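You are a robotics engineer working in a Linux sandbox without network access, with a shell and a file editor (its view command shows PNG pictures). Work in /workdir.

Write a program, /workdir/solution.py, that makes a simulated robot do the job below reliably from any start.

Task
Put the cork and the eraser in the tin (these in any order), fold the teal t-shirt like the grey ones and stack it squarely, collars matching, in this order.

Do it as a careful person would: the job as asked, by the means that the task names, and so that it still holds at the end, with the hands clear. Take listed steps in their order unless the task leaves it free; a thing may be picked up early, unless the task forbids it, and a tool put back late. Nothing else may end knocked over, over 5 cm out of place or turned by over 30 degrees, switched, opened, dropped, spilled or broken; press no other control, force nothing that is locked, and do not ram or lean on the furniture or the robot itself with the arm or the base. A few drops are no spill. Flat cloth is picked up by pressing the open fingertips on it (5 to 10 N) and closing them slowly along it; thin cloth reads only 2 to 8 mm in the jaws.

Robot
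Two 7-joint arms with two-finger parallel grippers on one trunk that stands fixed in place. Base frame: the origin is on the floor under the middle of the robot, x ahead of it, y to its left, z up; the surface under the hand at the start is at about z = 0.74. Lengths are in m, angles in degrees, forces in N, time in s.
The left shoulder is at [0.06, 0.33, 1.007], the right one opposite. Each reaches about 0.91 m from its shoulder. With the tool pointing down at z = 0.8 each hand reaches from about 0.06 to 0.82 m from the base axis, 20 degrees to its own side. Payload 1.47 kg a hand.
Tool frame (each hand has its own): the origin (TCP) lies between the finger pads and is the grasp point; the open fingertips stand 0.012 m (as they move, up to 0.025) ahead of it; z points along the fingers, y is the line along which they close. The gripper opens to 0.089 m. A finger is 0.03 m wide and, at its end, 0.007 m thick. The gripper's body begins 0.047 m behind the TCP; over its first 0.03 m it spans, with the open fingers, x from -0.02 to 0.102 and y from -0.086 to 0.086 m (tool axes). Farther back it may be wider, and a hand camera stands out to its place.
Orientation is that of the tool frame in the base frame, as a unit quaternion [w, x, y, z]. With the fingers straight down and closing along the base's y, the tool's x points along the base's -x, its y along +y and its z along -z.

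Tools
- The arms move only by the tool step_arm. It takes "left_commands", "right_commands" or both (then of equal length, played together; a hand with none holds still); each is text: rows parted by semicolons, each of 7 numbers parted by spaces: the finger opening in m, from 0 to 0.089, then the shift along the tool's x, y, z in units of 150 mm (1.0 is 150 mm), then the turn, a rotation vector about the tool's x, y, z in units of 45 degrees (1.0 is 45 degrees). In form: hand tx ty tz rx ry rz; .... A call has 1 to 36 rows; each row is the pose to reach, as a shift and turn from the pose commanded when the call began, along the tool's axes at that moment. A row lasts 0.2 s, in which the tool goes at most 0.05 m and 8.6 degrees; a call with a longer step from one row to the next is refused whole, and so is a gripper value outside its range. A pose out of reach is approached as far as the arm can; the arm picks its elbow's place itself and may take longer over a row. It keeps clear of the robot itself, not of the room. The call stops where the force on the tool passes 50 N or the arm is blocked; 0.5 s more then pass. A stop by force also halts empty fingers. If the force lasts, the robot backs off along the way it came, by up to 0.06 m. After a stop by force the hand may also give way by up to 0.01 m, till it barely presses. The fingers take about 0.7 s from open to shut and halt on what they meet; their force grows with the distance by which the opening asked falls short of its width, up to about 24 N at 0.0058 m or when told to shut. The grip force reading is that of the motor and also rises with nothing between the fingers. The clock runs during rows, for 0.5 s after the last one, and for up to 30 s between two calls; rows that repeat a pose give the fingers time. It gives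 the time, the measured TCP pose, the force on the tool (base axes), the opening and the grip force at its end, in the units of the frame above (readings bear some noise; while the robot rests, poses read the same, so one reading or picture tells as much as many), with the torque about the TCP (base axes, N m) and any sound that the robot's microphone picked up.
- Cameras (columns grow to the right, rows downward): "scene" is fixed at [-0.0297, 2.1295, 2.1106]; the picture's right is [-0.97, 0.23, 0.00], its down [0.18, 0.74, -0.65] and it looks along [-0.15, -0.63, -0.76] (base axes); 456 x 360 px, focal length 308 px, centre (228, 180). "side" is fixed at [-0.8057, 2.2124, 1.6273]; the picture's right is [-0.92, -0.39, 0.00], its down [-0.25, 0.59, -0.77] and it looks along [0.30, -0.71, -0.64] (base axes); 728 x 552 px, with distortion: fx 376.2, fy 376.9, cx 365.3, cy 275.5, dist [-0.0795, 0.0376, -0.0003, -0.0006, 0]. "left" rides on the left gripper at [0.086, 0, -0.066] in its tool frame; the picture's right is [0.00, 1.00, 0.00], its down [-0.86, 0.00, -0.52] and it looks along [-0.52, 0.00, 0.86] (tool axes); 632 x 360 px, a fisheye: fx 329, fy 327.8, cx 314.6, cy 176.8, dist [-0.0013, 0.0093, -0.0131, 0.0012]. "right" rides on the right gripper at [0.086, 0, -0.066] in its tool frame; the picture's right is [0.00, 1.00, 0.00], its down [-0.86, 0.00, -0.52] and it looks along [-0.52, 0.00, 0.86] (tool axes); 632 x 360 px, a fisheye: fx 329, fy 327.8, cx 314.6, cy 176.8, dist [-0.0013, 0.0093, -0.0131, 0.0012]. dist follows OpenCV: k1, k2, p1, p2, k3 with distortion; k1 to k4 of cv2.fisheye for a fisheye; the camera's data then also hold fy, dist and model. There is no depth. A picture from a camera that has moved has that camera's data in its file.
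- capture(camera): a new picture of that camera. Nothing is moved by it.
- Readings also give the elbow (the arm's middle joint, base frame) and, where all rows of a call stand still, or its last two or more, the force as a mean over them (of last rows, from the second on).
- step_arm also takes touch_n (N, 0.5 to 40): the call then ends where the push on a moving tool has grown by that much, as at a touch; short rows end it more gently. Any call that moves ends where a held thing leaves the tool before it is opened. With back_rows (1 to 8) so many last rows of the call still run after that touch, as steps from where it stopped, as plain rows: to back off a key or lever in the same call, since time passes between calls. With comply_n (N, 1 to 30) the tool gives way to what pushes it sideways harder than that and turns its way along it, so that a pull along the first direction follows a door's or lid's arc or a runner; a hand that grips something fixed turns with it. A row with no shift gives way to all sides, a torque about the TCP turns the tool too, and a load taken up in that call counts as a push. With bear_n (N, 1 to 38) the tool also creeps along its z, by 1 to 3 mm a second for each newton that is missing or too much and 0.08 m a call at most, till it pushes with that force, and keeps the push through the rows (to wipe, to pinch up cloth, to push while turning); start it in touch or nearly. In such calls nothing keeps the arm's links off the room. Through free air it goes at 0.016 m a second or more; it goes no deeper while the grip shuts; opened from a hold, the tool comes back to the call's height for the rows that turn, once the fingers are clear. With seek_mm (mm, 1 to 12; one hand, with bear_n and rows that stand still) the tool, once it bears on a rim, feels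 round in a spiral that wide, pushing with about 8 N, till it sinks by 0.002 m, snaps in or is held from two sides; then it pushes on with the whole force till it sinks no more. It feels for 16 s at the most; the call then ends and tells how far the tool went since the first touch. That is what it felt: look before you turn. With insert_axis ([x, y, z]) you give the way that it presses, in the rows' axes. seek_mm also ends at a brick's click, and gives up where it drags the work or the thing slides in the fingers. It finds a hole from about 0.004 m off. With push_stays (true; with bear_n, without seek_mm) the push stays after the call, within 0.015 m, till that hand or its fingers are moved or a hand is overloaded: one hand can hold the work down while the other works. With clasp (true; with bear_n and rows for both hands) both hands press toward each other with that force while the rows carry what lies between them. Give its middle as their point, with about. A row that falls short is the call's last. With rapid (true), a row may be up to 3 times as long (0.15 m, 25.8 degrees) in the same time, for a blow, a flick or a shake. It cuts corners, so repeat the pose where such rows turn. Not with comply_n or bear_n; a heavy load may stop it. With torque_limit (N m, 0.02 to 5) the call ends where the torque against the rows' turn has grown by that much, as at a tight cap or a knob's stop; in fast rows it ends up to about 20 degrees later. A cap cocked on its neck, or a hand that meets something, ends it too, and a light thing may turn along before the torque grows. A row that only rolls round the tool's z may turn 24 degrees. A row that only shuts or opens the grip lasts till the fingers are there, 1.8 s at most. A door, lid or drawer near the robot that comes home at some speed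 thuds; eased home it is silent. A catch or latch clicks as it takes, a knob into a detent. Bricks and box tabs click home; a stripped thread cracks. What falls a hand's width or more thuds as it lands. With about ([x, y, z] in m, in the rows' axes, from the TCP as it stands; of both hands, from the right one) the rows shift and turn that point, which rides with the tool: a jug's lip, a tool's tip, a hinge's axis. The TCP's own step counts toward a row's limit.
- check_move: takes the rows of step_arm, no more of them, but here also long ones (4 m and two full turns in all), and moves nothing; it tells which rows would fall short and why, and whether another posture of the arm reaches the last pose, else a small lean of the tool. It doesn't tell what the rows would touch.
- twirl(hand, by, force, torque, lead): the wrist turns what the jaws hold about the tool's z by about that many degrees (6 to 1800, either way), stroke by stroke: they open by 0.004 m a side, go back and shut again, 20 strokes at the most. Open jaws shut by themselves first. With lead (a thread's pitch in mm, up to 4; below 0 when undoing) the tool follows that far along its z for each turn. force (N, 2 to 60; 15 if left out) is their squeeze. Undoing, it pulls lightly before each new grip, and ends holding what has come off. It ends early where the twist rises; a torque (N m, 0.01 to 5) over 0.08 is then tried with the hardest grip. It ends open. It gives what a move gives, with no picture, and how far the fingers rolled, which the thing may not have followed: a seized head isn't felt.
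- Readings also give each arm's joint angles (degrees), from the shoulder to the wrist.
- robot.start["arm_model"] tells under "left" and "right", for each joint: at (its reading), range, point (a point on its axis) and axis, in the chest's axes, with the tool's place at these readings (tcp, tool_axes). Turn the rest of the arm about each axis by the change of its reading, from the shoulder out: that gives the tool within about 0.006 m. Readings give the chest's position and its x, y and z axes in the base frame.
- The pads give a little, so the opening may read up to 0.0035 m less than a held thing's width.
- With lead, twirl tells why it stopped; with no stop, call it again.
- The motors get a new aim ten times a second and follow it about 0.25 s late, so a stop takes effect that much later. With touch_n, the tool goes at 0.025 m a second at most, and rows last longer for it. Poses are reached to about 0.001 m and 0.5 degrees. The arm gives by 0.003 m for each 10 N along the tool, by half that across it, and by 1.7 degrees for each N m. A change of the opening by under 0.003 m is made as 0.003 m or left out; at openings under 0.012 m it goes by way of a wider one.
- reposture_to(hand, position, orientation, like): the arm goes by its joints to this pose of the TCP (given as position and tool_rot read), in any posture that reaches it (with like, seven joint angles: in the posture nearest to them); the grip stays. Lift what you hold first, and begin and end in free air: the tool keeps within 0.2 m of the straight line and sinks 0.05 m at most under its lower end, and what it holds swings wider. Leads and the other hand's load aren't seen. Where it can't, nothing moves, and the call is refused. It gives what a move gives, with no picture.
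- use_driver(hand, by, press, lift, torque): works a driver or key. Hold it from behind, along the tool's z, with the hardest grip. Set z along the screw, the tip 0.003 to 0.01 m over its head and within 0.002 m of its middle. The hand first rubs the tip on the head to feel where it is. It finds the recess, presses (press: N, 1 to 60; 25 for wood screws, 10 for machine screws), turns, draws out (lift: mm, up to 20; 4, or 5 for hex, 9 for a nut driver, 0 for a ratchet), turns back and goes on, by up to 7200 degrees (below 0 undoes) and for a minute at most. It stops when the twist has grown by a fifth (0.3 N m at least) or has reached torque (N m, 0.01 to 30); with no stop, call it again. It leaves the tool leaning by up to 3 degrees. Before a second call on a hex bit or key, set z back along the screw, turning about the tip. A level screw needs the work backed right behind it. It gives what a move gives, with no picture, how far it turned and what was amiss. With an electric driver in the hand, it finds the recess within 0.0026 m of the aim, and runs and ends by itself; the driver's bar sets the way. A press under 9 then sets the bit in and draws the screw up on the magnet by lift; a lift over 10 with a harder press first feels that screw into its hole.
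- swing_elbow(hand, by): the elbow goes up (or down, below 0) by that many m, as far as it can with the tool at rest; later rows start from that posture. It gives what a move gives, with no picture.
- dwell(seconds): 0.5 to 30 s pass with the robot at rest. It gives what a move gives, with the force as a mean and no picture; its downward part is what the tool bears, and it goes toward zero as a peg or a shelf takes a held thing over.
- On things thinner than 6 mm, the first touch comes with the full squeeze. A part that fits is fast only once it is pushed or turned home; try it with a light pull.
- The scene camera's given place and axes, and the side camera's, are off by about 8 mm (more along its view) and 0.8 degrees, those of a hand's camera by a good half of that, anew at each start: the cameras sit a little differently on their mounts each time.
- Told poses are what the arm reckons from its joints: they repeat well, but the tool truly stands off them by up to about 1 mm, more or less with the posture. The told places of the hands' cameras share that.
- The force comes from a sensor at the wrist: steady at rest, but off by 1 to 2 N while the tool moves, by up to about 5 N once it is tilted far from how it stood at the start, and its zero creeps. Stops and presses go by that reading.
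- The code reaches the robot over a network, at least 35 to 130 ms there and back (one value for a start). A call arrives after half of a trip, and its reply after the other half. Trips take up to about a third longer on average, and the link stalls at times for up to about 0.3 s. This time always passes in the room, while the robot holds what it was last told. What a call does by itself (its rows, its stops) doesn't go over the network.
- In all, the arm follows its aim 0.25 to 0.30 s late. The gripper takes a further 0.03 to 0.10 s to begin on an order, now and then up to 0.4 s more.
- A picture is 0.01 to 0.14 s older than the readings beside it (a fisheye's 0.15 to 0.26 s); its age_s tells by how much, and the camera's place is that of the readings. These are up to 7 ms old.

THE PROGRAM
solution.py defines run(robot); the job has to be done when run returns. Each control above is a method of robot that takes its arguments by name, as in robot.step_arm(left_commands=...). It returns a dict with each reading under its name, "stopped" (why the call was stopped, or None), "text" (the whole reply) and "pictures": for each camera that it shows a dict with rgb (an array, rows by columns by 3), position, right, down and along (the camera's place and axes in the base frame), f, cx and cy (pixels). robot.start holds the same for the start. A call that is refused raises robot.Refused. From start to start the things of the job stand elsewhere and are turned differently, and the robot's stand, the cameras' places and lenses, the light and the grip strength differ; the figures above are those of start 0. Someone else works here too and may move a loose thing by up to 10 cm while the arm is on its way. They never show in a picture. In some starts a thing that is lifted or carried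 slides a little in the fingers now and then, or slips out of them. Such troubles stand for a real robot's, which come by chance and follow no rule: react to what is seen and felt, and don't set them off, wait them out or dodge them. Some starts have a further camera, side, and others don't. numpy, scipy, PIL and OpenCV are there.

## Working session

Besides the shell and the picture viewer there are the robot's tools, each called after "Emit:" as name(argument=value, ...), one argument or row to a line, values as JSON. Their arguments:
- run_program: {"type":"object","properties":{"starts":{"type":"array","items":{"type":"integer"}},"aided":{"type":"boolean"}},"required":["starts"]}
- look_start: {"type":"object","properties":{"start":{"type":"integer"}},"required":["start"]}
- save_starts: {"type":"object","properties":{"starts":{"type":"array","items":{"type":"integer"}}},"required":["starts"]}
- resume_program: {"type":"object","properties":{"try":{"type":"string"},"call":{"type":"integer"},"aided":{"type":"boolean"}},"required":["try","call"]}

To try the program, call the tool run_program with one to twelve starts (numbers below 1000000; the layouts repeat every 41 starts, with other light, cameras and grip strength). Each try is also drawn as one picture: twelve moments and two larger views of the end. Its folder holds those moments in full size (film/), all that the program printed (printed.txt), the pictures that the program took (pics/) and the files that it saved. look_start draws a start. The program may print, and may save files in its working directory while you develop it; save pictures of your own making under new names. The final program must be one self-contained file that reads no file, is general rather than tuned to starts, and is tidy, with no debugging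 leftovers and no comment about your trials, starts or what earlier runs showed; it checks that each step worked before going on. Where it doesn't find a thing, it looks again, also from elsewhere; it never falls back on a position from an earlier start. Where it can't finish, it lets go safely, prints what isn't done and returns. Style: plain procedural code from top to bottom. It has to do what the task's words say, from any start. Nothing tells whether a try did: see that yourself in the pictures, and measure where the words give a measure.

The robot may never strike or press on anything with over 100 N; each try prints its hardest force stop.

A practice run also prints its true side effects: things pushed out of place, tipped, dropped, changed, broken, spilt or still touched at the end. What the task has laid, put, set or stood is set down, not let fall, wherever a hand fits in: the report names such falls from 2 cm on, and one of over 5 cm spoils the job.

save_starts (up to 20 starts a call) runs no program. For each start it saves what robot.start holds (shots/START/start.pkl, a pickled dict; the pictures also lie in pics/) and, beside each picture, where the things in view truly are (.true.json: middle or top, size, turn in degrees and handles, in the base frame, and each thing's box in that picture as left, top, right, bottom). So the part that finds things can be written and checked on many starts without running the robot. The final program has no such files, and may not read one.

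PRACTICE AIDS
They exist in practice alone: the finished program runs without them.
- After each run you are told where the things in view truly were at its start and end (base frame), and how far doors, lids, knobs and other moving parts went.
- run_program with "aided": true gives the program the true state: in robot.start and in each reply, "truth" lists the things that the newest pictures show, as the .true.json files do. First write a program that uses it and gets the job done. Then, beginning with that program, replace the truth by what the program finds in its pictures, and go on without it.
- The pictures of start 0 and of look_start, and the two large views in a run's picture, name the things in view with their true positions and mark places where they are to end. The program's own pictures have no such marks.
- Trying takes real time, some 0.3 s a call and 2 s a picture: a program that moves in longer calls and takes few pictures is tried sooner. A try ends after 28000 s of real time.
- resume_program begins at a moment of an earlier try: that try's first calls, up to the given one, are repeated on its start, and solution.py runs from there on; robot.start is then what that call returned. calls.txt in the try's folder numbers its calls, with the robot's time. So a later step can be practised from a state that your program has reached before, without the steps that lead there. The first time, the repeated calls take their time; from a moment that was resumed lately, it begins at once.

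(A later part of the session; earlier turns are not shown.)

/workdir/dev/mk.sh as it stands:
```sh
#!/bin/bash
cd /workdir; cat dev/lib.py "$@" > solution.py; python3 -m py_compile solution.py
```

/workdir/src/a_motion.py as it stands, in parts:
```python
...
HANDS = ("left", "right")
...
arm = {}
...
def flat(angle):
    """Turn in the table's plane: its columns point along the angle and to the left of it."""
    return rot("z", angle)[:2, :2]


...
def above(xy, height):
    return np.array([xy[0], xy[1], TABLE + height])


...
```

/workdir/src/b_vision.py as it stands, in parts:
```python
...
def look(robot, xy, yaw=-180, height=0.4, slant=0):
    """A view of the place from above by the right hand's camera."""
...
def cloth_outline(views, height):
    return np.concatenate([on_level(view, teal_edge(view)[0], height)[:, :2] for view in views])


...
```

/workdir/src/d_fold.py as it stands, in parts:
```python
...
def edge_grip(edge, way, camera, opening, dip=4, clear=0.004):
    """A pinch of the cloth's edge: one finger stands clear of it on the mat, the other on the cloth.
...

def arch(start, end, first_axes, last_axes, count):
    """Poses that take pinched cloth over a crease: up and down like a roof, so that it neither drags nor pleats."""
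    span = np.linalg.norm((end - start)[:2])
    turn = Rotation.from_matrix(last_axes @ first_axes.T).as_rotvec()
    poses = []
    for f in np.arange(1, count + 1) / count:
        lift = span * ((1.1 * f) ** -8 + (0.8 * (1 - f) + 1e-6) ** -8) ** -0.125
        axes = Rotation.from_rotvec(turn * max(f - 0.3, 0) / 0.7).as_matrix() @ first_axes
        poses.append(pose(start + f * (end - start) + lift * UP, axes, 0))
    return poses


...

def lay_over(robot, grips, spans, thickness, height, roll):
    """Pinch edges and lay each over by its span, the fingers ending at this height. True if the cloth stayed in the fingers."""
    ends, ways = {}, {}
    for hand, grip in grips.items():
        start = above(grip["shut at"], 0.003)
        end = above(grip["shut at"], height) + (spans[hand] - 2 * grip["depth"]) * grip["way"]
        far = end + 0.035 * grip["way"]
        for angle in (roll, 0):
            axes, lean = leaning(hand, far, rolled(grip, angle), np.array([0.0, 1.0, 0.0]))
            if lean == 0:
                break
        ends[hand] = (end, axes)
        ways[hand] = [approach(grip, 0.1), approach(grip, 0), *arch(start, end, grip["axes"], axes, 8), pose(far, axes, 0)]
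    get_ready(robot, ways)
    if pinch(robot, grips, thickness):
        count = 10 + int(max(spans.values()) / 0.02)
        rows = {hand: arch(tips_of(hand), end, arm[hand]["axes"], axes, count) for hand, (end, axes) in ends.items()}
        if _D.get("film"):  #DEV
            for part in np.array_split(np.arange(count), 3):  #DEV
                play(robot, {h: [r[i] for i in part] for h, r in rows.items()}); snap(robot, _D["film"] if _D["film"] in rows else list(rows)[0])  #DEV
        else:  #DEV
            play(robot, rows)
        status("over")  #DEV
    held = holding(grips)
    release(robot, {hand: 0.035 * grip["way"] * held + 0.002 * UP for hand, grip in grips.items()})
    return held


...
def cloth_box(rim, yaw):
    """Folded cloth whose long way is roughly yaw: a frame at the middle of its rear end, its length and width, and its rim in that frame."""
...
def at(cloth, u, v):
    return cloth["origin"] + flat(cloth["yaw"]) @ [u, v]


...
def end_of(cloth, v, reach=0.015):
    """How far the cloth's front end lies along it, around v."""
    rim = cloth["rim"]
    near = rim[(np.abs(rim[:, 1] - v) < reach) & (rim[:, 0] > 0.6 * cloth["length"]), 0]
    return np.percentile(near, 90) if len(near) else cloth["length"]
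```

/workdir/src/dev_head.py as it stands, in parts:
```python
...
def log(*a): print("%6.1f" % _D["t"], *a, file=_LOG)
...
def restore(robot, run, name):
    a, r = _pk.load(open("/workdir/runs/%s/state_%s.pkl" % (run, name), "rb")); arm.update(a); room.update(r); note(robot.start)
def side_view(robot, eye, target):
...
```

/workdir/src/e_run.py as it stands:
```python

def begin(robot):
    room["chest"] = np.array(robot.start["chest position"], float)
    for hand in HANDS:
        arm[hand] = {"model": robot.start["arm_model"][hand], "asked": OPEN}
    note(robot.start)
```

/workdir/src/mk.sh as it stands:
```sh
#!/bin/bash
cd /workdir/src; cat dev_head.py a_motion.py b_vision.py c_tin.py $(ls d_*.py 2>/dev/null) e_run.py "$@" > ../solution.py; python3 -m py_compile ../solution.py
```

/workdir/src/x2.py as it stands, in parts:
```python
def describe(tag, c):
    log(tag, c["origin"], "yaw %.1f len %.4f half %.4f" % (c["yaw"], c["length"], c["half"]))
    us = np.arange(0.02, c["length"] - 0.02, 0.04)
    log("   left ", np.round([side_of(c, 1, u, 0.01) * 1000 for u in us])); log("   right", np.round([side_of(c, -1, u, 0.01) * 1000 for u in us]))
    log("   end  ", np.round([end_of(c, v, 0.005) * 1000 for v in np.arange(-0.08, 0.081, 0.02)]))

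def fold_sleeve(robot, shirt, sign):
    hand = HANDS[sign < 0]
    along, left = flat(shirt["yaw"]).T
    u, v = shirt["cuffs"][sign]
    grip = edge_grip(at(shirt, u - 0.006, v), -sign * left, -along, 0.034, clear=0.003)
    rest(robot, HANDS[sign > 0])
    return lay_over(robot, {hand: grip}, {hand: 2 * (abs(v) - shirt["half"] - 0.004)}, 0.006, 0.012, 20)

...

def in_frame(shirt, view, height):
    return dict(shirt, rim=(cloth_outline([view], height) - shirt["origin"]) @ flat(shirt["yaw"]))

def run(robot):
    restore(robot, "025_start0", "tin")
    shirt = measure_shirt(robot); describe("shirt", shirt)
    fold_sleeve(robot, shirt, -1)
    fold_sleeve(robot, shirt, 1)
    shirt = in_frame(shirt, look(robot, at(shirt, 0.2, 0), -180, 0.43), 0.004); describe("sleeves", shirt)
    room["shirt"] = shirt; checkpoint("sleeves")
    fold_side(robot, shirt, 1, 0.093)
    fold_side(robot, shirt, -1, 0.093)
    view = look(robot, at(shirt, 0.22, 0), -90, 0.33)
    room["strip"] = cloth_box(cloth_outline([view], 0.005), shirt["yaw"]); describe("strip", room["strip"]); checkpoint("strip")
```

View /workdir/dev/m.jpg

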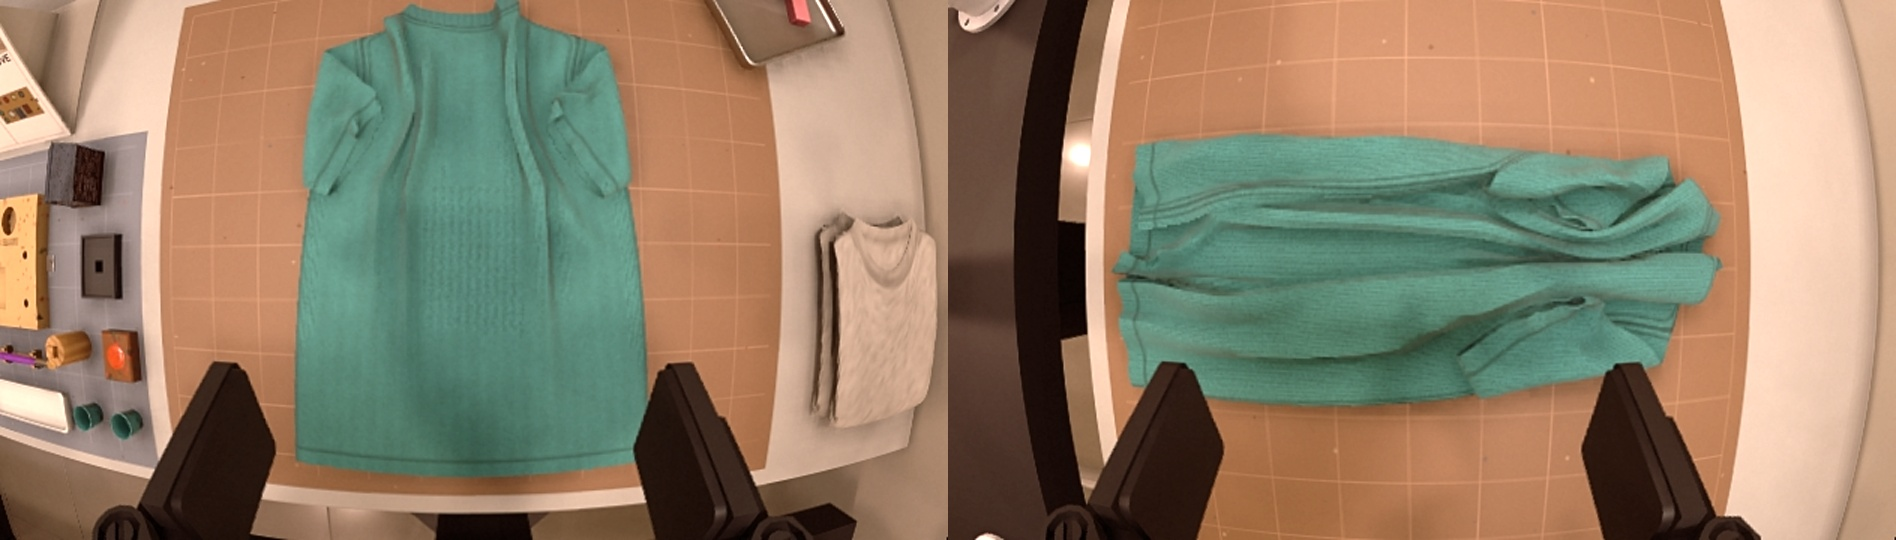

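```bash
cd /workdir/src && python3 - <<'EOF'
s=open('d_fold.py').read()
s=s.replace('def arch(start, end, first_axes, last_axes, count):','def arch(start, end, first_axes, last_axes, count, ceiling=1.0):')
s=s.replace("lift = span * ((1.1 * f) ** -8 + (0.8 * (1 - f) + 1e-6) ** -8) ** -0.125","lift = ((1.1 * f * span) ** -8 + (0.8 * (1 - f) * span + 1e-6) ** -8 + ceiling ** -8) ** -0.125")
s=s.replace('def lay_over(robot, grips, spans, thickness, height, roll):','def lay_over(robot, grips, spans, thickness, height, roll, ceiling=1.0):')
s=s.replace('arm[hand]["axes"], axes, count) for','arm[hand]["axes"], axes, count, ceiling) for')
s=s.replace('np.arange(count), 3):  #DEV','np.arange(count), 4):  #DEV')
open('d_fold.py','w').write(s)
s=open('x2.py').read()
open('xc.py','w').write(s[:s.index('def fold_sleeve')]+'''
def in_frame(shirt, view, height):
    return dict(shirt, rim=(cloth_outline([view], height) - shirt["origin"]) @ flat(shirt["yaw"]))

def fold_collar(robot, strip, crease, ceiling, v=0.068, g=0.038, height=0.026, roll=15):
    along, left = flat(strip["yaw"]).T
    grips, spans = {}, {}
    for hand, sign in (("left", 1), ("right", -1)):
        u = end_of(strip, sign * v)
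        grips[hand] = edge_grip(at(strip, u, sign * v), -along, sign * left, g, dip=3, clear=0.003)
        spans[hand] = 2 * (u - crease)
        log(hand, "shoulder at %.4f" % u)
    return lay_over(robot, grips, spans, 0.01, height, roll, ceiling)

def show_bundle(robot, xy, yaw):
    view = look(robot, xy, -180, 0.28)
    b = cloth_box(cloth_outline([view], 0.012), yaw); describe("bundle", b)
    side_view(robot, above(xy + [0.0, 0.3], 0.13), above(xy + [0, 0.02], 0.01))
    return b
''')
EOF
cat > x3.py <<'EOF'
def run(robot):
    restore(robot, "025_start0", "tin")
    for h in HANDS: arm[h]["asked"] = arm[h]["width"]
    view = look(robot, np.array([0.51, 0.02]), -90, 0.33)
    strip = cloth_box(cloth_outline([view], 0.005), 0); describe("strip", strip)
    _D["film"] = "left"
    fold_collar(robot, strip, 0.213, 0.05)
    show_bundle(robot, at(strip, 0.1, 0), 180)
EOF
./mk.sh xc.py x3.py
```

```text
(no output)
```

Emit:
resume_program(
  try="009_start0",
  call=40,
)

```text
start 0: the program crashed; ended at 97 s after 4 calls; force stops 0; side effects: none; picture: runs/027_start0/film.png
truly, at the start (base frame, m): cork middle [0.401, -0.205, 0.757], turned -32.0 degrees; tin top [0.754, -0.316, 0.744], turned -68.0 degrees; eraser middle [0.349, 0.251, 0.748], turned 150.0 degrees; teal t-shirt middle [0.521, 0.02, 0.742], its own corners (two of the hem, then the upper outer ends) [[0.29, -0.146, 0.742], [0.289, 0.187, 0.742], [0.636, 0.273, 0.743], [0.636, -0.232, 0.743]], the middle of its top edge [0.724, 0.02, 0.742], 100% lying open; palette middle [0.393, 0.383, 0.749], turned -90.0 degrees; thimble cup middle [0.32, 0.381, 0.753], turned -90.0 degrees; model cradle middle [0.486, 0.41, 0.747], turned -90.0 degrees; folded grey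 t-shirt middle [0.426, -0.428, 0.771], turned -88.0 degrees; wooden painting handle middle [0.398, 0.453, 0.768], turned -90.0 degrees; folded grey t-shirt middle [0.436, -0.424, 0.75], turned -91.0 degrees; coal store middle [0.582, 0.44, 0.774], turned -90.0 degrees; thimble cup middle [0.32, 0.443, 0.753], turned -90.0 degrees
truly, at the end (base frame, m): cork middle [0.766, -0.345, 0.761], turned -33.0 degrees; tin top [0.755, -0.316, 0.744], turned -68.0 degrees; eraser middle [0.74, -0.284, 0.752], turned 180.0 degrees; teal t-shirt middle [0.518, 0.019, 0.746], its own corners (two of the hem, then the upper outer ends) [[0.286, -0.022, 0.758], [0.291, 0.066, 0.754], [0.626, -0.02, 0.756], [0.626, 0.064, 0.757]], the middle of its top edge [0.72, 0.018, 0.742], 55% lying open; thimble cup middle [0.32, 0.443, 0.753], turned -90.0 degrees; thimble cup middle [0.32, 0.381, 0.753], turned -90.0 degrees; wooden painting handle middle [0.398, 0.453, 0.768], turned -90.0 degrees; palette middle [0.393, 0.383, 0.749], turned -90.0 degrees; purple brush middle [0.374, 0.566, 0.756], turned 1.0 degrees; drip tray middle [0.315, 0.579, 0.746], turned -90.0 degrees; model cradle middle [0.486, 0.41, 0.747], turned -90.0 degrees; coal store middle [0.582, 0.44, 0.774], turned -90.0 degrees; tin middle [0.755, -0.316, 0.75], turned -68.0 degrees
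Traceback (most recent call last):
  File "solution.py", line 964, in run
    fold_collar(robot, strip, 0.213, 0.05)
    ~~~~~~~~~~~^^^^^^^^^^^^^^^^^^^^^^^^^^^
  File "solution.py", line 951, in fold_collar
    return lay_over(robot, grips, spans, 0.01, height, roll, ceiling)
  File "solution.py", line 859, in lay_over
    get_ready(robot, ways)
    ~~~~~~~~~^^^^^^^^^^^^^
  File "solution.py", line 299, in get_ready
    raise Stuck("the arms do not reach the place")
<run_path>.Stuck: the arms do not reach the place
```

```bash
cd /workdir; ls; wc -l src/*; cat mk.sh; cat src/dev_head.py src/a_motion.py
```

```text
__pycache__
dev
log.txt
pics
runs
shots
solution.py
src
start0
  285 src/a_motion.py
  281 src/b_vision.py
  192 src/c_tin.py
  141 src/d_fold.py
   27 src/dev_head.py
    6 src/e_run.py
    2 src/mk.sh
    5 src/x1.py
   38 src/x2.py
    8 src/x3.py
   25 src/xc.py
 1010 total
import pickle as _pk, numpy as _np
_np.set_printoptions(precision=4, suppress=True, linewidth=220, legacy="1.25")
_LOG = open("log.txt", "w", buffering=1); _D = {"t": 0.0, "n": 0}
def log(*a): print("%6.1f" % _D["t"], *a, file=_LOG)
def dev_note(reply):
    _D["t"] = reply["time_s"]; _D["last"] = reply
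    for line in reply["text"].split("\n"):
        if any(k in line for k in ("leant", "sound", "heard", "out of reach", "keeps clear", "short by")): log("!!", line[:160])
def dev_save(picture, fix):
    _D["n"] += 1
    _pk.dump(dict(pic=picture, fix=fix), open("v%02d.pkl" % _D["n"], "wb")); log("picture v%02d" % _D["n"])
def status(tag):
    r = _D["last"]
    log(tag, *["| %s tip=%s F=%s w=%.4f" % (h[0], _np.round(tips_of(h) - [0, 0, TABLE], 4), _np.round(r[h + "_force"], 1), arm[h]["width"]) for h in HANDS])
def checkpoint(name):
    _pk.dump((arm, {k: v for k, v in room.items() if k != "tin view"}), open("state_%s.pkl" % name, "wb")); log("== checkpoint", name)
def restore(robot, run, name):
    a, r = _pk.load(open("/workdir/runs/%s/state_%s.pkl" % (run, name), "rb")); arm.update(a); room.update(r); note(robot.start)
def side_view(robot, eye, target):
    rest(robot, "right")
    a = _np.array(target, float) - eye; a /= _np.linalg.norm(a)
    r = _np.cross(a, UP); r /= _np.linalg.norm(r); d = _np.cross(a, r)
    R = _np.stack([r, d, a], 1) @ _np.array([[0, 1, 0], [-0.856, 0, -0.517], [-0.517, 0, 0.856]])
    R = Rotation.from_matrix(R).as_matrix()
    get_ready(robot, {"left": [(eye - R @ CAMERA, R, OPEN)]})
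    move(robot, {"left": [here("left", opening=OPEN)]})
    snap(robot, "left")
"""Put the cork and the eraser in the tin, then fold the teal t-shirt and stack it on the grey ones.

The shirt lies face down. Its sleeves and sides are folded in, its upper half is laid over the
lower one, and the bundle is turned on the mat and drawn onto the pile by both hands.
Lengths are in m, angles in degrees, places in the base frame.
"""

import cv2
import numpy as np
from scipy.ndimage import map_coordinates
from scipy.optimize import least_squares, minimize
from scipy.spatial.transform import Rotation

HANDS = ("left", "right")
OPEN = 0.089
TABLE = 0.7405
UP = np.array([0.0, 0.0, 1.0])
CAMERA = np.array([0.086, 0.0, -0.066])
REST = {"left": np.array([0.3, 0.42, 1.05]), "right": np.array([0.36, -0.27, 1.03])}

arm = {}
room = {}


class Stuck(Exception):
    """The job cannot go on."""


# ---------------------------------------------------------------- geometry

def rot(axis, angle):
    return Rotation.from_euler(axis, angle, degrees=True).as_matrix()


def flat(angle):
    """Turn in the table's plane: its columns point along the angle and to the left of it."""
    return rot("z", angle)[:2, :2]


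def heading(way):
    return np.degrees(np.arctan2(way[1], way[0]))


def wrap(angle, period=360):
    return (angle + period / 2) % period - period / 2


def above(xy, height):
    return np.array([xy[0], xy[1], TABLE + height])


def down(yaw, pitch=0.0):
    """Fingers down and closing across yaw; the camera is on the side opposite to yaw, and pitch swings the fingers there."""
    return rot("z", yaw) @ np.diag([-1.0, 1.0, -1.0]) @ rot("y", pitch)


def finger_length(opening):
    return np.interp(opening, [0, 0.02, 0.04, 0.06, OPEN], [0.0245, 0.025, 0.0238, 0.021, 0.012])


def pose(tips, axes, opening):
    """The tool's place, axes and opening that put the middle of the fingertips at tips."""
    return tips - axes[:, 2] * finger_length(opening), axes, opening


def tips_of(hand):
    return arm[hand]["place"] + arm[hand]["axes"][:, 2] * finger_length(arm[hand]["width"])


def here(hand, shift=(0, 0, 0), opening=None):
    """The hand's present pose, shifted or with another opening."""
    now = arm[hand]
    return now["place"] + shift, now["axes"], now["asked"] if opening is None else opening


def spaced(ways, step=0.04, turn=7.0):
    """Rows through each hand's poses, the hands keeping pace with each other."""
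    rows = {hand: [poses[0]] for hand, poses in ways.items()}
    for i in range(1, len(next(iter(ways.values())))):
        legs = {hand: (w[i][0] - w[i - 1][0], Rotation.from_matrix(w[i - 1][1].T @ w[i][1]).as_rotvec()) for hand, w in ways.items()}
        n = int(max(max(np.linalg.norm(d) / step, np.degrees(np.linalg.norm(r)) / turn) for d, r in legs.values())) + 1
        for hand, (d, r) in legs.items():
            place, axes, opening = ways[hand][i - 1]
            change = ways[hand][i][2] - opening
            rows[hand] += [(place + f * d, axes @ Rotation.from_rotvec(f * r).as_matrix(), opening + f * change) for f in np.arange(1, n + 1) / n]
    return rows


# ---------------------------------------------------------------- the arms' postures

def shoulder(hand):
    return room["chest"] + arm[hand]["model"]["point"][0]


def forward(hand, joints):
    """For each posture: the tool's place and axes, and a point and the axis of each joint."""
    model = arm[hand]["model"]
    turn, shift = np.tile(np.eye(3), (len(joints), 1, 1)), np.tile(room["chest"], (len(joints), 1))
    points, axes = [], []
    for i in range(7):
        axis, point = np.array(model["axis"][i]), np.array(model["point"][i])
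        points.append(turn @ point + shift)
        axes.append(turn @ axis)
        turn = turn @ Rotation.from_rotvec(np.radians(joints[:, i, None] - model["at"][i]) * axis).as_matrix()
        shift = points[-1] - turn @ point
    return turn @ model["tcp"] + shift, turn @ np.transpose(model["tool_axes"]), np.stack(points, 1), np.stack(axes, 1)


def solve(hand, joints, goal, steps):
    """The nearest postures that reach the goal, and by how much each misses it."""
    for i in range(steps + 1):
        place, tool, points, axes = forward(hand, joints)
        error = np.hstack([goal[0] - place, Rotation.from_matrix(goal[1] @ tool.transpose(0, 2, 1)).as_rotvec()])
        if i < steps:
            jacobian = np.concatenate([np.cross(axes, place[:, None] - points), axes], 2)
            change = np.degrees(jacobian @ np.linalg.solve(jacobian.transpose(0, 2, 1) @ jacobian + 2e-4 * np.eye(6), error[..., None]))[..., 0]
            joints = joints + change / np.maximum(1, np.abs(change).max(1, keepdims=True) / 25)
    return joints, np.linalg.norm(error[:, :3], axis=1) + 0.1 * np.linalg.norm(error[:, 3:], axis=1)


def balls(hand, joints):
    """Centres and radii of balls that fill the arm."""
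    place, tool, p, a = forward(hand, joints)
    sign = 1 if hand == "left" else -1
    bulge = p[:, 3] + 0.1 * sign * a[:, 3]
    waist = p[:, 4] - 0.18 * a[:, 4] * np.sign((a[:, 4] * (p[:, 4] - p[:, 3])).sum(1, keepdims=True))
    parts = [(p[:, 0], 0.06), ((p[:, 0] + p[:, 2]) / 2, 0.055), (p[:, 2], 0.05), (p[:, 3], 0.05), (bulge, 0.052),
             (0.6 * bulge + 0.4 * waist + 0.025 * sign * a[:, 3], 0.052), (waist, 0.05), ((waist + p[:, 4]) / 2, 0.05),
             (p[:, 4], 0.05), (p[:, 4] + 0.05 * sign * a[:, 5], 0.045), (p[:, 4] - 0.03 * sign * a[:, 5], 0.045),
             (p[:, 6] - 0.1 * tool[:, :, 2], 0.05), (p[:, 6], 0.045), (place + tool @ [0, 0.04, -0.08], 0.035),
             (place + tool @ [0, -0.04, -0.08], 0.035), (place + tool @ CAMERA, 0.02)]
    return np.stack([centre for centre, _ in parts], 1), np.array([radius for _, radius in parts])


def wall_gap(hand, joints):
    centres, radii = balls(hand, joints)
    return (centres[..., 1] - radii).min(1) - room["wall"]


def arm_gap(first, second):
    """The least distance between two arms' balls over a motion."""
    apart = np.linalg.norm(first[0][:, :, None] - second[0][:, None], axis=3)
    return (apart - first[1][:, None] - second[1]).min()


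def postures(hand, rows):
    """The best postures to begin the rows in, as (fault, merit, joint path); a fault of 0 is none."""
    bearing = heading(rows[0][0] - shoulder(hand)) * (1 if hand == "right" else -1)
    seeds = np.array([[bearing + swing, 25, -swing, 100, 0, 70, wrist] for swing in range(-45, 111, 15) for wrist in (-110, 10, 130)])
    joints, miss = solve(hand, np.vstack([arm[hand]["joints"], seeds]), rows[0], 30)
    joints = wrap(joints[miss < 0.001] - [0, 0, 0, 90, 0, 0, 0]) + [0, 0, 0, 90, 0, 0, 0]
    joints = joints[[i for i in range(len(joints)) if (np.abs(joints[:i] - joints[i]).max(1, initial=0) > 4).all()]]
    if not len(joints):
        return []
    paths, worst = [], 0
    for row in rows:
        joints, miss = solve(hand, joints, row, 3)
        paths.append(joints)
        worst = np.maximum(worst, miss)
    limits, now = np.array(arm[hand]["model"]["range"]), arm[hand]["joints"]
    rated = []
    for path, miss in zip(np.stack(paths, 1), worst):
        on_the_way = wall_gap(hand, np.linspace(now, path[0], 10))
        leeway = np.minimum(path - limits[:, 0], limits[:, 1] - path).min()
        fault = (40 * max(0.04 - wall_gap(hand, path).min(), 0) + 40 * max(min(0.02, on_the_way[0]) - on_the_way.min(), 0)
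                 + max(8 - leeway, 0) / 8 + 400 * max(miss - 0.001, 0))
        merit = forward(hand, path)[2][:, 3, 2].min() - 0.1 * abs(path[0, 4]) / 90 - 0.03 * np.abs(path[0] - now).max() / 90
        rated.append((fault, merit, path))
    return sorted(rated, key=lambda option: option[0] - option[1])[:8]


def plan(ways):
    """The fault of the best postures for the hands' ways, and these postures."""
    rows = spaced(ways, 0.05, 10)
    options = {hand: postures(hand, rows[hand]) if hand in ways else [(0, 0, arm[hand]["joints"][None])] for hand in HANDS}
    bodies = {hand: [balls(hand, path) for _, _, path in options[hand]] for hand in HANDS}
    best = (np.inf, np.inf, None)
    for left, left_body in zip(options["left"], bodies["left"]):
        for right, right_body in zip(options["right"], bodies["right"]):
            fault = left[0] + right[0] + 30 * max(0.035 - arm_gap(left_body, right_body), 0)
            if fault - left[1] - right[1] < best[0]:
                best = (fault - left[1] - right[1], fault, {"left": left[2][0], "right": right[2][0]})
                room["why"] = "gap %.3f wall %.3f faults %.2f %.2f" % (arm_gap(left_body, right_body), wall_gap("right", right[2]).min(), left[0], right[0])  #DEV
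    return best[1:]


# ---------------------------------------------------------------- moving

def note(reply):
    for hand in HANDS:
        if hand + "_position" in reply:
            w, x, y, z = reply[hand + "_tool_rot"]
            arm[hand].update(place=np.array(reply[hand + "_position"], float), axes=Rotation.from_quat([x, y, z, w]).as_matrix(),
                             joints=np.array(reply[hand + "_joint angles"], float), width=reply[hand + "_gripper_width"])
    dev_note(reply)  #DEV
    return reply


def row_text(hand, rows):
    place, axes = arm[hand]["place"], arm[hand]["axes"]
    numbers = [(np.clip(g, 0, OPEN), *(axes.T @ (p - place) / 0.15), *(Rotation.from_matrix(axes.T @ a).as_rotvec(degrees=True) / 45)) for p, a, g in rows]
    return "; ".join(" ".join(f"{n:.5f}" for n in row) for row in numbers)


def play(robot, rows, **options):
    """Run the rows. False if the robot stopped or fell short."""
    count = len(next(iter(rows.values())))
    for part in np.array_split(np.arange(count), (count + 35) // 36):
        texts = {hand + "_commands": row_text(hand, [rows[hand][i] for i in part]) for hand in rows}
        reply = note(robot.step_arm(**texts, **options))
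        for hand in rows:
            arm[hand]["asked"] = rows[hand][part[-1]][2]
        short = max(np.linalg.norm(arm[hand]["place"] - rows[hand][part[-1]][0]) for hand in rows)
        if reply["stopped"] or (short > 0.009 and "bear_n" not in options):
            log("play ended: short %.4f" % short, (reply["stopped"] or "")[:150])  #DEV
            return False
    return True


def move(robot, ways, step=0.04, turn=7.0, wait=0, **options):
    """Move the hands on straight lines through their poses, and stay for wait rows."""
    rows = spaced({hand: [here(hand), *poses] for hand, poses in ways.items()}, step, turn)
    return play(robot, {hand: r[1:] + r[-1:] * wait for hand, r in rows.items()}, **options)


def rise(robot, hands, height=0.12):
    low = [hand for hand in hands if tips_of(hand)[2] < TABLE + height - 0.02]
    if low:
        move(robot, {hand: [here(hand, (TABLE + height - tips_of(hand)[2]) * UP)] for hand in low})


def reposture(robot, hand, goal, joints):
    x, y, z, w = Rotation.from_matrix(goal[1]).as_quat()
    try:
        reply = robot.reposture_to(hand=hand, position=goal[0].tolist(), orientation=[float(w), float(x), float(y), float(z)], like=joints.tolist())
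    except robot.Refused as why:
        log("refused", hand, why)  #DEV
        return False
    note(reply)
    return np.linalg.norm(arm[hand]["place"] - goal[0]) < 0.01


def rest(robot, hand):
    """Take a hand out of the way."""
    if np.linalg.norm(arm[hand]["place"] - REST[hand]) > 0.02:
        rise(robot, [hand])
        goal = (REST[hand], down(90 if hand == "left" else -90), arm[hand]["asked"])
        joints = plan({hand: [goal]})[1]
        if joints is not None:
            reposture(robot, hand, goal, joints[hand])


def get_ready(robot, ways):
    """Bring the hands to the first pose of their ways, in postures that suit the whole ways."""
    rise(robot, ways)
    for attempt in range(2):
        fault, joints = plan(ways)
        log("plan", list(ways), "%.2f" % fault, room.get("why"))  #DEV
        if joints is None:
            break
        def room_to_move(first):
            second = HANDS[first == "left"]
            swing = {hand: balls(hand, np.linspace(arm[hand]["joints"], joints[hand], 10)) for hand in HANDS}
            return min(arm_gap(swing[first], (swing[second][0][:1], swing[second][1])), arm_gap(swing[second], (swing[first][0][-1:], swing[first][1])))
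        order = sorted(ways, key=room_to_move, reverse=True)
        if attempt or room_to_move(order[0]) > 0.01:
            if all(reposture(robot, hand, ways[hand][0], joints[hand]) for hand in order):
                return
        for hand in HANDS:
            if len(ways) == 2 or hand not in ways:
                rest(robot, hand)
    raise Stuck("the arms do not reach the place")


def leaning(hand, tips, axes, about):
    """The axes, tipped about the given level axis just so far that the arm reaches the tips."""
    about = about * np.sign(about @ np.cross(tips - shoulder(hand), UP))
    for angle in range(46):
        tipped = Rotation.from_rotvec(about * angle, degrees=True).as_matrix() @ axes
        back = shoulder(hand) - tips + 0.272 * tipped[:, 2]
        along = back @ tipped[:, 2]
        if np.hypot(np.linalg.norm(back - along * tipped[:, 2]) - 0.076, along) < 0.625:
            break
    return tipped, angle
cat: mk.sh: No such file or directory
```

```bash
cd /workdir; cat src/b_vision.py
```

```text
# ---------------------------------------------------------------- cameras

def mounted(picture, fix):
    """The picture with its camera corrected by fix, a shift and a turn in the camera's axes."""
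    axes = np.stack([picture["right"], picture["down"], picture["along"]], 1)
    return dict(picture, eye=picture["position"] + axes @ fix[:3], axes=axes @ Rotation.from_rotvec(fix[3:]).as_matrix())


def bend(view, angle):
    return np.polyval([*view["dist"][::-1], 1], angle * angle)


def project(view, points):
    x, y, z = np.moveaxis((points - view["eye"]) @ view["axes"], -1, 0)
    radius = np.hypot(x, y) + 1e-12
    angle = np.minimum(np.arctan2(radius, z), 1.3)
    scale = angle * bend(view, angle) / radius
    return np.stack([view["cx"] + view["f"] * scale * x, view["cy"] + view["fy"] * scale * y], -1)


def on_level(view, pixels, height):
    """Where the pixels' rays meet the level at this height over the table."""
    a, b = (pixels[..., 0] - view["cx"]) / view["f"], (pixels[..., 1] - view["cy"]) / view["fy"]
    angle = radius = np.hypot(a, b) + 1e-12
    for _ in range(5):
        angle = radius / bend(view, angle)
    ray = np.stack([a * np.sin(angle) / radius, b * np.sin(angle) / radius, np.cos(angle)], -1) @ view["axes"].T
    return view["eye"] + ray * ((TABLE + height - view["eye"][2]) / np.minimum(ray[..., 2], -0.05))[..., None]


def sample(image, pixels):
    return map_coordinates(image, [pixels[..., 1], pixels[..., 0]], order=1)


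def developed(picture):
    """The picture with its tone, the log of its colours; what the dark fingers hide is NaN."""
    colours = cv2.GaussianBlur(picture["rgb"].astype(np.float32), (0, 0), 0.7)
    light = colours.max(2)
    dark = cv2.morphologyEx((light < 0.42 * np.median(light)).astype(np.uint8), cv2.MORPH_OPEN, np.ones((11, 11), np.uint8))
    tone = np.log(colours + 8)
    tone[cv2.dilate(dark, np.ones((9, 9), np.uint8)) > 0] = np.nan
    clear = cv2.erode(1 - dark, np.ones((15, 15), np.uint8), borderValue=0).astype(float)
    return dict(picture, colours=colours, tone=tone, clear=clear)


def snap(robot, hand):
    picture = robot.capture(camera=hand)["pictures"][hand]
    dev_save(picture, arm[hand]["fix"])  #DEV
    return mounted(developed(picture), arm[hand]["fix"])


def look(robot, xy, yaw=-180, height=0.4, slant=0):
    """A view of the place from above by the right hand's camera."""
    for slant in range(slant, 50, 8):
        axes = down(yaw, 31 + slant)
        eye = above(xy + flat(yaw)[:, 0] * height * np.tan(np.radians(slant)), height)
        ways = {"right": [(eye - axes @ CAMERA, axes, OPEN)]}
        if postures("right", ways["right"]):
            break
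    rest(robot, "left")
    get_ready(robot, ways)
    if arm["right"]["asked"] < OPEN:
        move(robot, {"right": [here("right", opening=OPEN)]})
    return snap(robot, "right")


def plan_view(view, height, middle, yaw, reach, cell):
    """The view's grey tone laid on a level, rows running along yaw, and the place of each cell."""
    steps = np.arange(-round(reach / cell), round(reach / cell) + 1) * cell
    xy = middle + np.stack(np.meshgrid(steps, steps, indexing="ij"), -1) @ flat(yaw).T
    pixels = project(view, np.dstack([xy, np.full(xy.shape[:2], TABLE + height)])).astype(np.float32)
    return cv2.remap(view["tone"].mean(2), pixels[..., 0], pixels[..., 1], cv2.INTER_LINEAR, borderValue=np.nan), xy


def finger_ends(pictures):
    """The pixels of the open fingers' ends, which are dark in all pictures."""
    light = np.max([picture["rgb"].max(2) for picture in pictures], 0).astype(np.float32)
    ends = []
    for left in (110, 400):
        window = cv2.resize(light[200:300, left:left + 120], None, fx=4, fy=4)
        _, labels, stats, _ = cv2.connectedComponentsWithStats((window < 0.45 * np.median(window[:60])).astype(np.uint8))
        if len(stats) < 2:
            return None
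        finger = labels == 1 + stats[1:, cv2.CC_STAT_AREA].argmax()
        top = np.argmax(finger[:-24].sum(1) > 48)
        across = np.flatnonzero(finger[top + 24])
        if not 75 < len(across) < 125:
            return None
        ends.append([left + across.mean() / 4 - 0.375, 199.5 + top / 4])
    return np.array(ends)


def teal_edge(view):
    """The clearly seen pixels of the teal shirt's edge, and each pixel's distance inside that edge."""
    teal = cv2.resize(view["colours"][..., 1] - view["colours"][..., 0], None, fx=3, fy=3) > 1
    contours = cv2.findContours(teal.astype(np.uint8), cv2.RETR_EXTERNAL, cv2.CHAIN_APPROX_NONE)[0]
    inside = np.zeros(teal.shape, np.uint8)
    edge = np.zeros((0, 2))
    if contours:
        contour = max(contours, key=cv2.contourArea)
        cv2.drawContours(inside, [contour], 0, 1, -1)
        edge = (contour[::4, 0] - 1) / 3
    depth = np.minimum(cv2.distanceTransform(inside, cv2.DIST_L2, 0), 900) - np.minimum(cv2.distanceTransform(1 - inside, cv2.DIST_L2, 0), 900)
    depth = cv2.resize(depth - 0.5 * np.sign(depth), view["clear"].shape[::-1], interpolation=cv2.INTER_AREA) / 3
    return edge[sample(view["clear"], edge) > 0.99], depth


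def calibrate(pictures, place, axes):
    """The camera's error on its mount: the fingers have to show where they are, and the shirt alike in all pictures.

    place and axes are the tool's for the first picture.
    """
    edges = [teal_edge(picture) for picture in pictures]
    ends = finger_ends(pictures)
    fingers = place + np.array([[0.0132, -0.0495, 0.012], [0.0132, 0.0495, 0.012]]) @ axes.T
    pairs = [(i, j) for i in range(len(pictures)) for j in range(len(pictures)) if i != j]
    spread = np.repeat([0.004, 0.007] + [0.0005, 0.0015] * len(pictures), 3)

    def landings(x):
        views = [mounted(picture, x[:6] + own) for picture, own in zip(pictures, x[6:].reshape(-1, 6))]
        return [project(views[j], on_level(views[i], edges[i][0], 0.0025)) for i, j in pairs]

    def misfit(x, used):
        parts = [0.4 * np.arcsinh(sample(edges[j][1], pixels[keep])) for (_, j), pixels, keep in zip(pairs, landings(x), used)]
        if ends is not None:
            parts.append((project(mounted(pictures[0], x[:6]), fingers) - ends).ravel() / 0.7)
        return np.concatenate(parts + [x / spread])

    x = np.zeros(len(spread))
    for reach in (25, 3):
        used = [(sample(pictures[j]["clear"], pixels) > 0.99) & (np.abs(sample(edges[j][1], pixels)) < reach) for (_, j), pixels in zip(pairs, landings(x))]
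        x = least_squares(misfit, x, x_scale=spread, args=(used,)).x
    log("calibrated", x[:3] * 1000, np.degrees(x[3:6]), ends is not None)  #DEV
    return x[:6]


# ---------------------------------------------------------------- finding things

def hues(view):
    """How red and how yellow each pixel is."""
    return view["tone"][..., :2] - view["tone"][..., 1:]


def mat_hue(views):
    """The hue of the mat, from a band round the shirt."""
    bands = [hues(view)[np.abs(teal_edge(view)[1] + 14) < 8] for view in views]
    return np.nanmedian(np.concatenate(bands), axis=0)


def spot(views, name, near=None):
    """The middle and the long way of the cork or the eraser: close to near, or else on the mat. None if it is not seen."""
    best = None
    for view in views:
        red, yellow = np.moveaxis(np.nan_to_num(hues(view) - room["mat"], nan=-1), -1, 0)
        if name == "cork":
            tint, height = np.where(red > -0.03, yellow / 0.37, 0), 0.018
        else:
            tint, height = np.where((red > 0.06) & (yellow < 0), (red - yellow) / 0.45, 0), 0.009
        mask = cv2.morphologyEx((tint > 0.55).astype(np.uint8), cv2.MORPH_OPEN, np.ones((5, 5), np.uint8))
        like_mat = ((np.abs(red) < 0.07) & (np.abs(yellow) < 0.12)).astype(float)
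        for contour in cv2.findContours(mask, cv2.RETR_EXTERNAL, cv2.CHAIN_APPROX_NONE)[0]:
            pixels = contour[:, 0].astype(float)
            rim = on_level(view, pixels, height)[:, :2].astype(np.float32)
            middle, size, angle = cv2.minAreaRect(rim)
            strong = np.median(sample(tint, (pixels + pixels.mean(0)) / 2)) > 0.7
            if not (strong and 0.015 < min(size) < 0.042 and max(size) < 0.075 and cv2.contourArea(rim) > 3.5e-4):
                continue
            ring = project(view, above(middle, 0) + [rot("z", a)[:, 0] * 0.04 for a in range(0, 360, 15)])
            rank = sample(like_mat, ring).mean()
            if near is not None:
                rank += max(1.5 - np.linalg.norm(middle - near) / 0.11, 0)
            if rank > (best["rank"] if best else 0.35):
                best = {"middle": np.array(middle), "yaw": angle + 90 * (size[1] > size[0]), "rank": rank}
    return best


def find_tin(view, near, reach):
    """The middle and the long way of the tin, by the four straight edges of its rim. None if it is not seen."""
    cell, (a, b), best = 0.003, (27, 16), None
    for yaw in range(0, 180, 4):
        grey, xy = plan_view(view, 0.02, near, yaw, reach + 0.09, cell)
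        along, across = (slope / np.hypot(slope, 0.08) for slope in np.nan_to_num(np.gradient(grey)))
        ends = cv2.dilate(np.abs(cv2.blur(along, (int(1.6 * b), 1))), np.ones((3, 1), np.uint8))
        sides = cv2.dilate(np.abs(cv2.blur(across, (1, int(1.6 * a)))), np.ones((1, 3), np.uint8))
        score = (ends[:-2 * a, b:-b] * ends[2 * a:, b:-b] * sides[a:-a, :-2 * b] * sides[a:-a, 2 * b:]) ** 0.25
        i, j = np.unravel_index(score.argmax(), score.shape)
        if score[i, j] > (best["score"] if best else 0.6):
            best = {"middle": xy[i + a, j + b], "yaw": yaw, "score": score[i, j]}
    return best


def folded_outline(length, width):
    """Points round a folded t-shirt and round its collar, and at each the way to the darker side."""
    half = [(-0.5, 0), (-0.5, -0.38), (-0.43, -0.48), (0.39, -0.5), (0.44, -0.33), (0.28, -0.27), (0.2, -0.17), (0.16, -0.06)]
    corners = np.array(half + [(u, -v) for u, v in half[::-1]]) * [length, width]
    points, ways = [], []
    for i, (a, b) in enumerate(zip(corners[:-1], corners[1:])):
        side = np.linalg.norm(b - a)
        count = int(side / (0.0015 if 4 <= i <= 10 else 0.003))
        points += list(np.linspace(a, b, count, endpoint=False))
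        ways += [np.array([b[1] - a[1], a[0] - b[0]]) / side] * count
    return np.array(points), np.array(ways)


def find_pile(views, near, reach, size):
    """The top shirt of the pile: its middle, the way to its collar, its size and its height. None if it is not seen.

    size is a first guess; the height takes two views.
    """
    points, ways = folded_outline(*size)
    cell = 0.003
    border = int(size[0] / 2 / cell) + 3
    kernel = np.zeros((2 * border + 1, 2 * border + 1, 2), np.float32)
    np.add.at(kernel, tuple((np.round(points / cell).astype(int) + border).T), -ways)
    guesses = []
    for yaw in range(-180, 180, 5):
        score = 0
        for view in views:
            grey, xy = plan_view(view, 0.035, near, yaw, reach + 0.12, cell)
            slopes = np.nan_to_num(np.gradient(grey))
            slopes /= np.sqrt((slopes ** 2).sum(0) + 0.012 ** 2)
            score = score + cv2.filter2D(slopes[0], -1, kernel[..., 0]) + cv2.filter2D(slopes[1], -1, kernel[..., 1])
        guesses.append((score.max(), *xy[np.unravel_index(score.argmax(), score.shape)], yaw))
    greys = [view["tone"].mean(2) for view in views]
    unit = np.array([0.004, 0.004, 2, 0.005, 0.03, 0.03])

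    def misfit(x, start):
        px, py, yaw, height, *scale = start + x * unit
        match = 0
        for view, grey in zip(views, greys):
            rims = (np.c_[(points * scale + off * ways) @ flat(yaw).T + [px, py], np.full(len(points), TABLE + height)] for off in (-0.0025, 0.0025))
            light, dark = (sample(grey, project(view, rim)) for rim in rims)
            match += np.tanh(np.nan_to_num(light - dark) / 0.1).mean()
        return 0.002 * (x[3:] ** 2).sum() - match / len(views)

    best = None
    for _, *guess in sorted(guesses)[-5:]:
        start = np.array([*guess, 0.035, 1, 1])
        fit = minimize(misfit, np.zeros(6), (start,), "Nelder-Mead", options={"initial_simplex": np.vstack([np.zeros(6), np.eye(6)]), "xatol": 0.03})
        if -fit.fun > (best["score"] if best else 0.45):
            px, py, yaw, height, *scale = start + fit.x * unit
            best = {"middle": np.array([px, py]), "yaw": wrap(yaw), "height": height, "size": np.multiply(scale, size), "score": -fit.fun}
    return best


def find_wall(views, pile):
    """The y of the wall: just behind the table's long edge beyond the pile, else just behind the pile."""
    corner = pile["middle"][1] - np.abs(flat(pile["yaw"])[1]) @ pile["size"] / 2
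    edge = 0
    for view in views:
        grey, xy = plan_view(view, 0, np.array([pile["middle"][0] + 0.1, corner]), 0, 0.22, 0.002)
        edge = edge + np.median(np.abs(np.nan_to_num(np.gradient(grey, axis=1))), axis=0) / len(views)
    edge[(xy[0, :, 1] > corner - 0.01) | (xy[0, :, 1] < corner - 0.13)] = 0
    return xy[0, edge.argmax(), 1] - 0.012 if edge.max() > 0.008 else corner - 0.02


def cloth_outline(views, height):
    return np.concatenate([on_level(view, teal_edge(view)[0], height)[:, :2] for view in views])


def open_shirt(views):
    """The spread shirt in its own frame, whose origin is the middle of the hem and whose yaw points to the collar."""
    rim = cloth_outline(views, 0.0025)
    if len(rim) < 300:
        return None
    yaw = 0.0
    for _ in range(3):
        u, v = (rim @ flat(yaw)).T
        hem, top = np.percentile(u, [2, 99.7])
        body = (u > hem + 0.03) & (u < hem + 0.45 * (top - hem))
        sides = [body & (sign * (v - np.percentile(v[body], [5, 95]).mean()) > 0) for sign in (-1, 1)]
        if min(side.sum() for side in sides) < 20:
            return None
        yaw += np.mean([heading([1, np.polyfit(u[side], v[side], 1)[0]]) for side in sides])
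    right, left = (np.median(v[side]) for side in sides)
    origin = np.array([np.median(u[u < hem + 0.01]), (left + right) / 2])
    own = rim @ flat(yaw) - origin
    return {"origin": flat(yaw) @ origin, "yaw": yaw, "length": top - origin[0], "half": (left - right) / 2, "rim": own,
            "cuffs": {sign: own[np.argsort(-sign * own[:, 1])[:3]].mean(0) for sign in (-1, 1)}}
```

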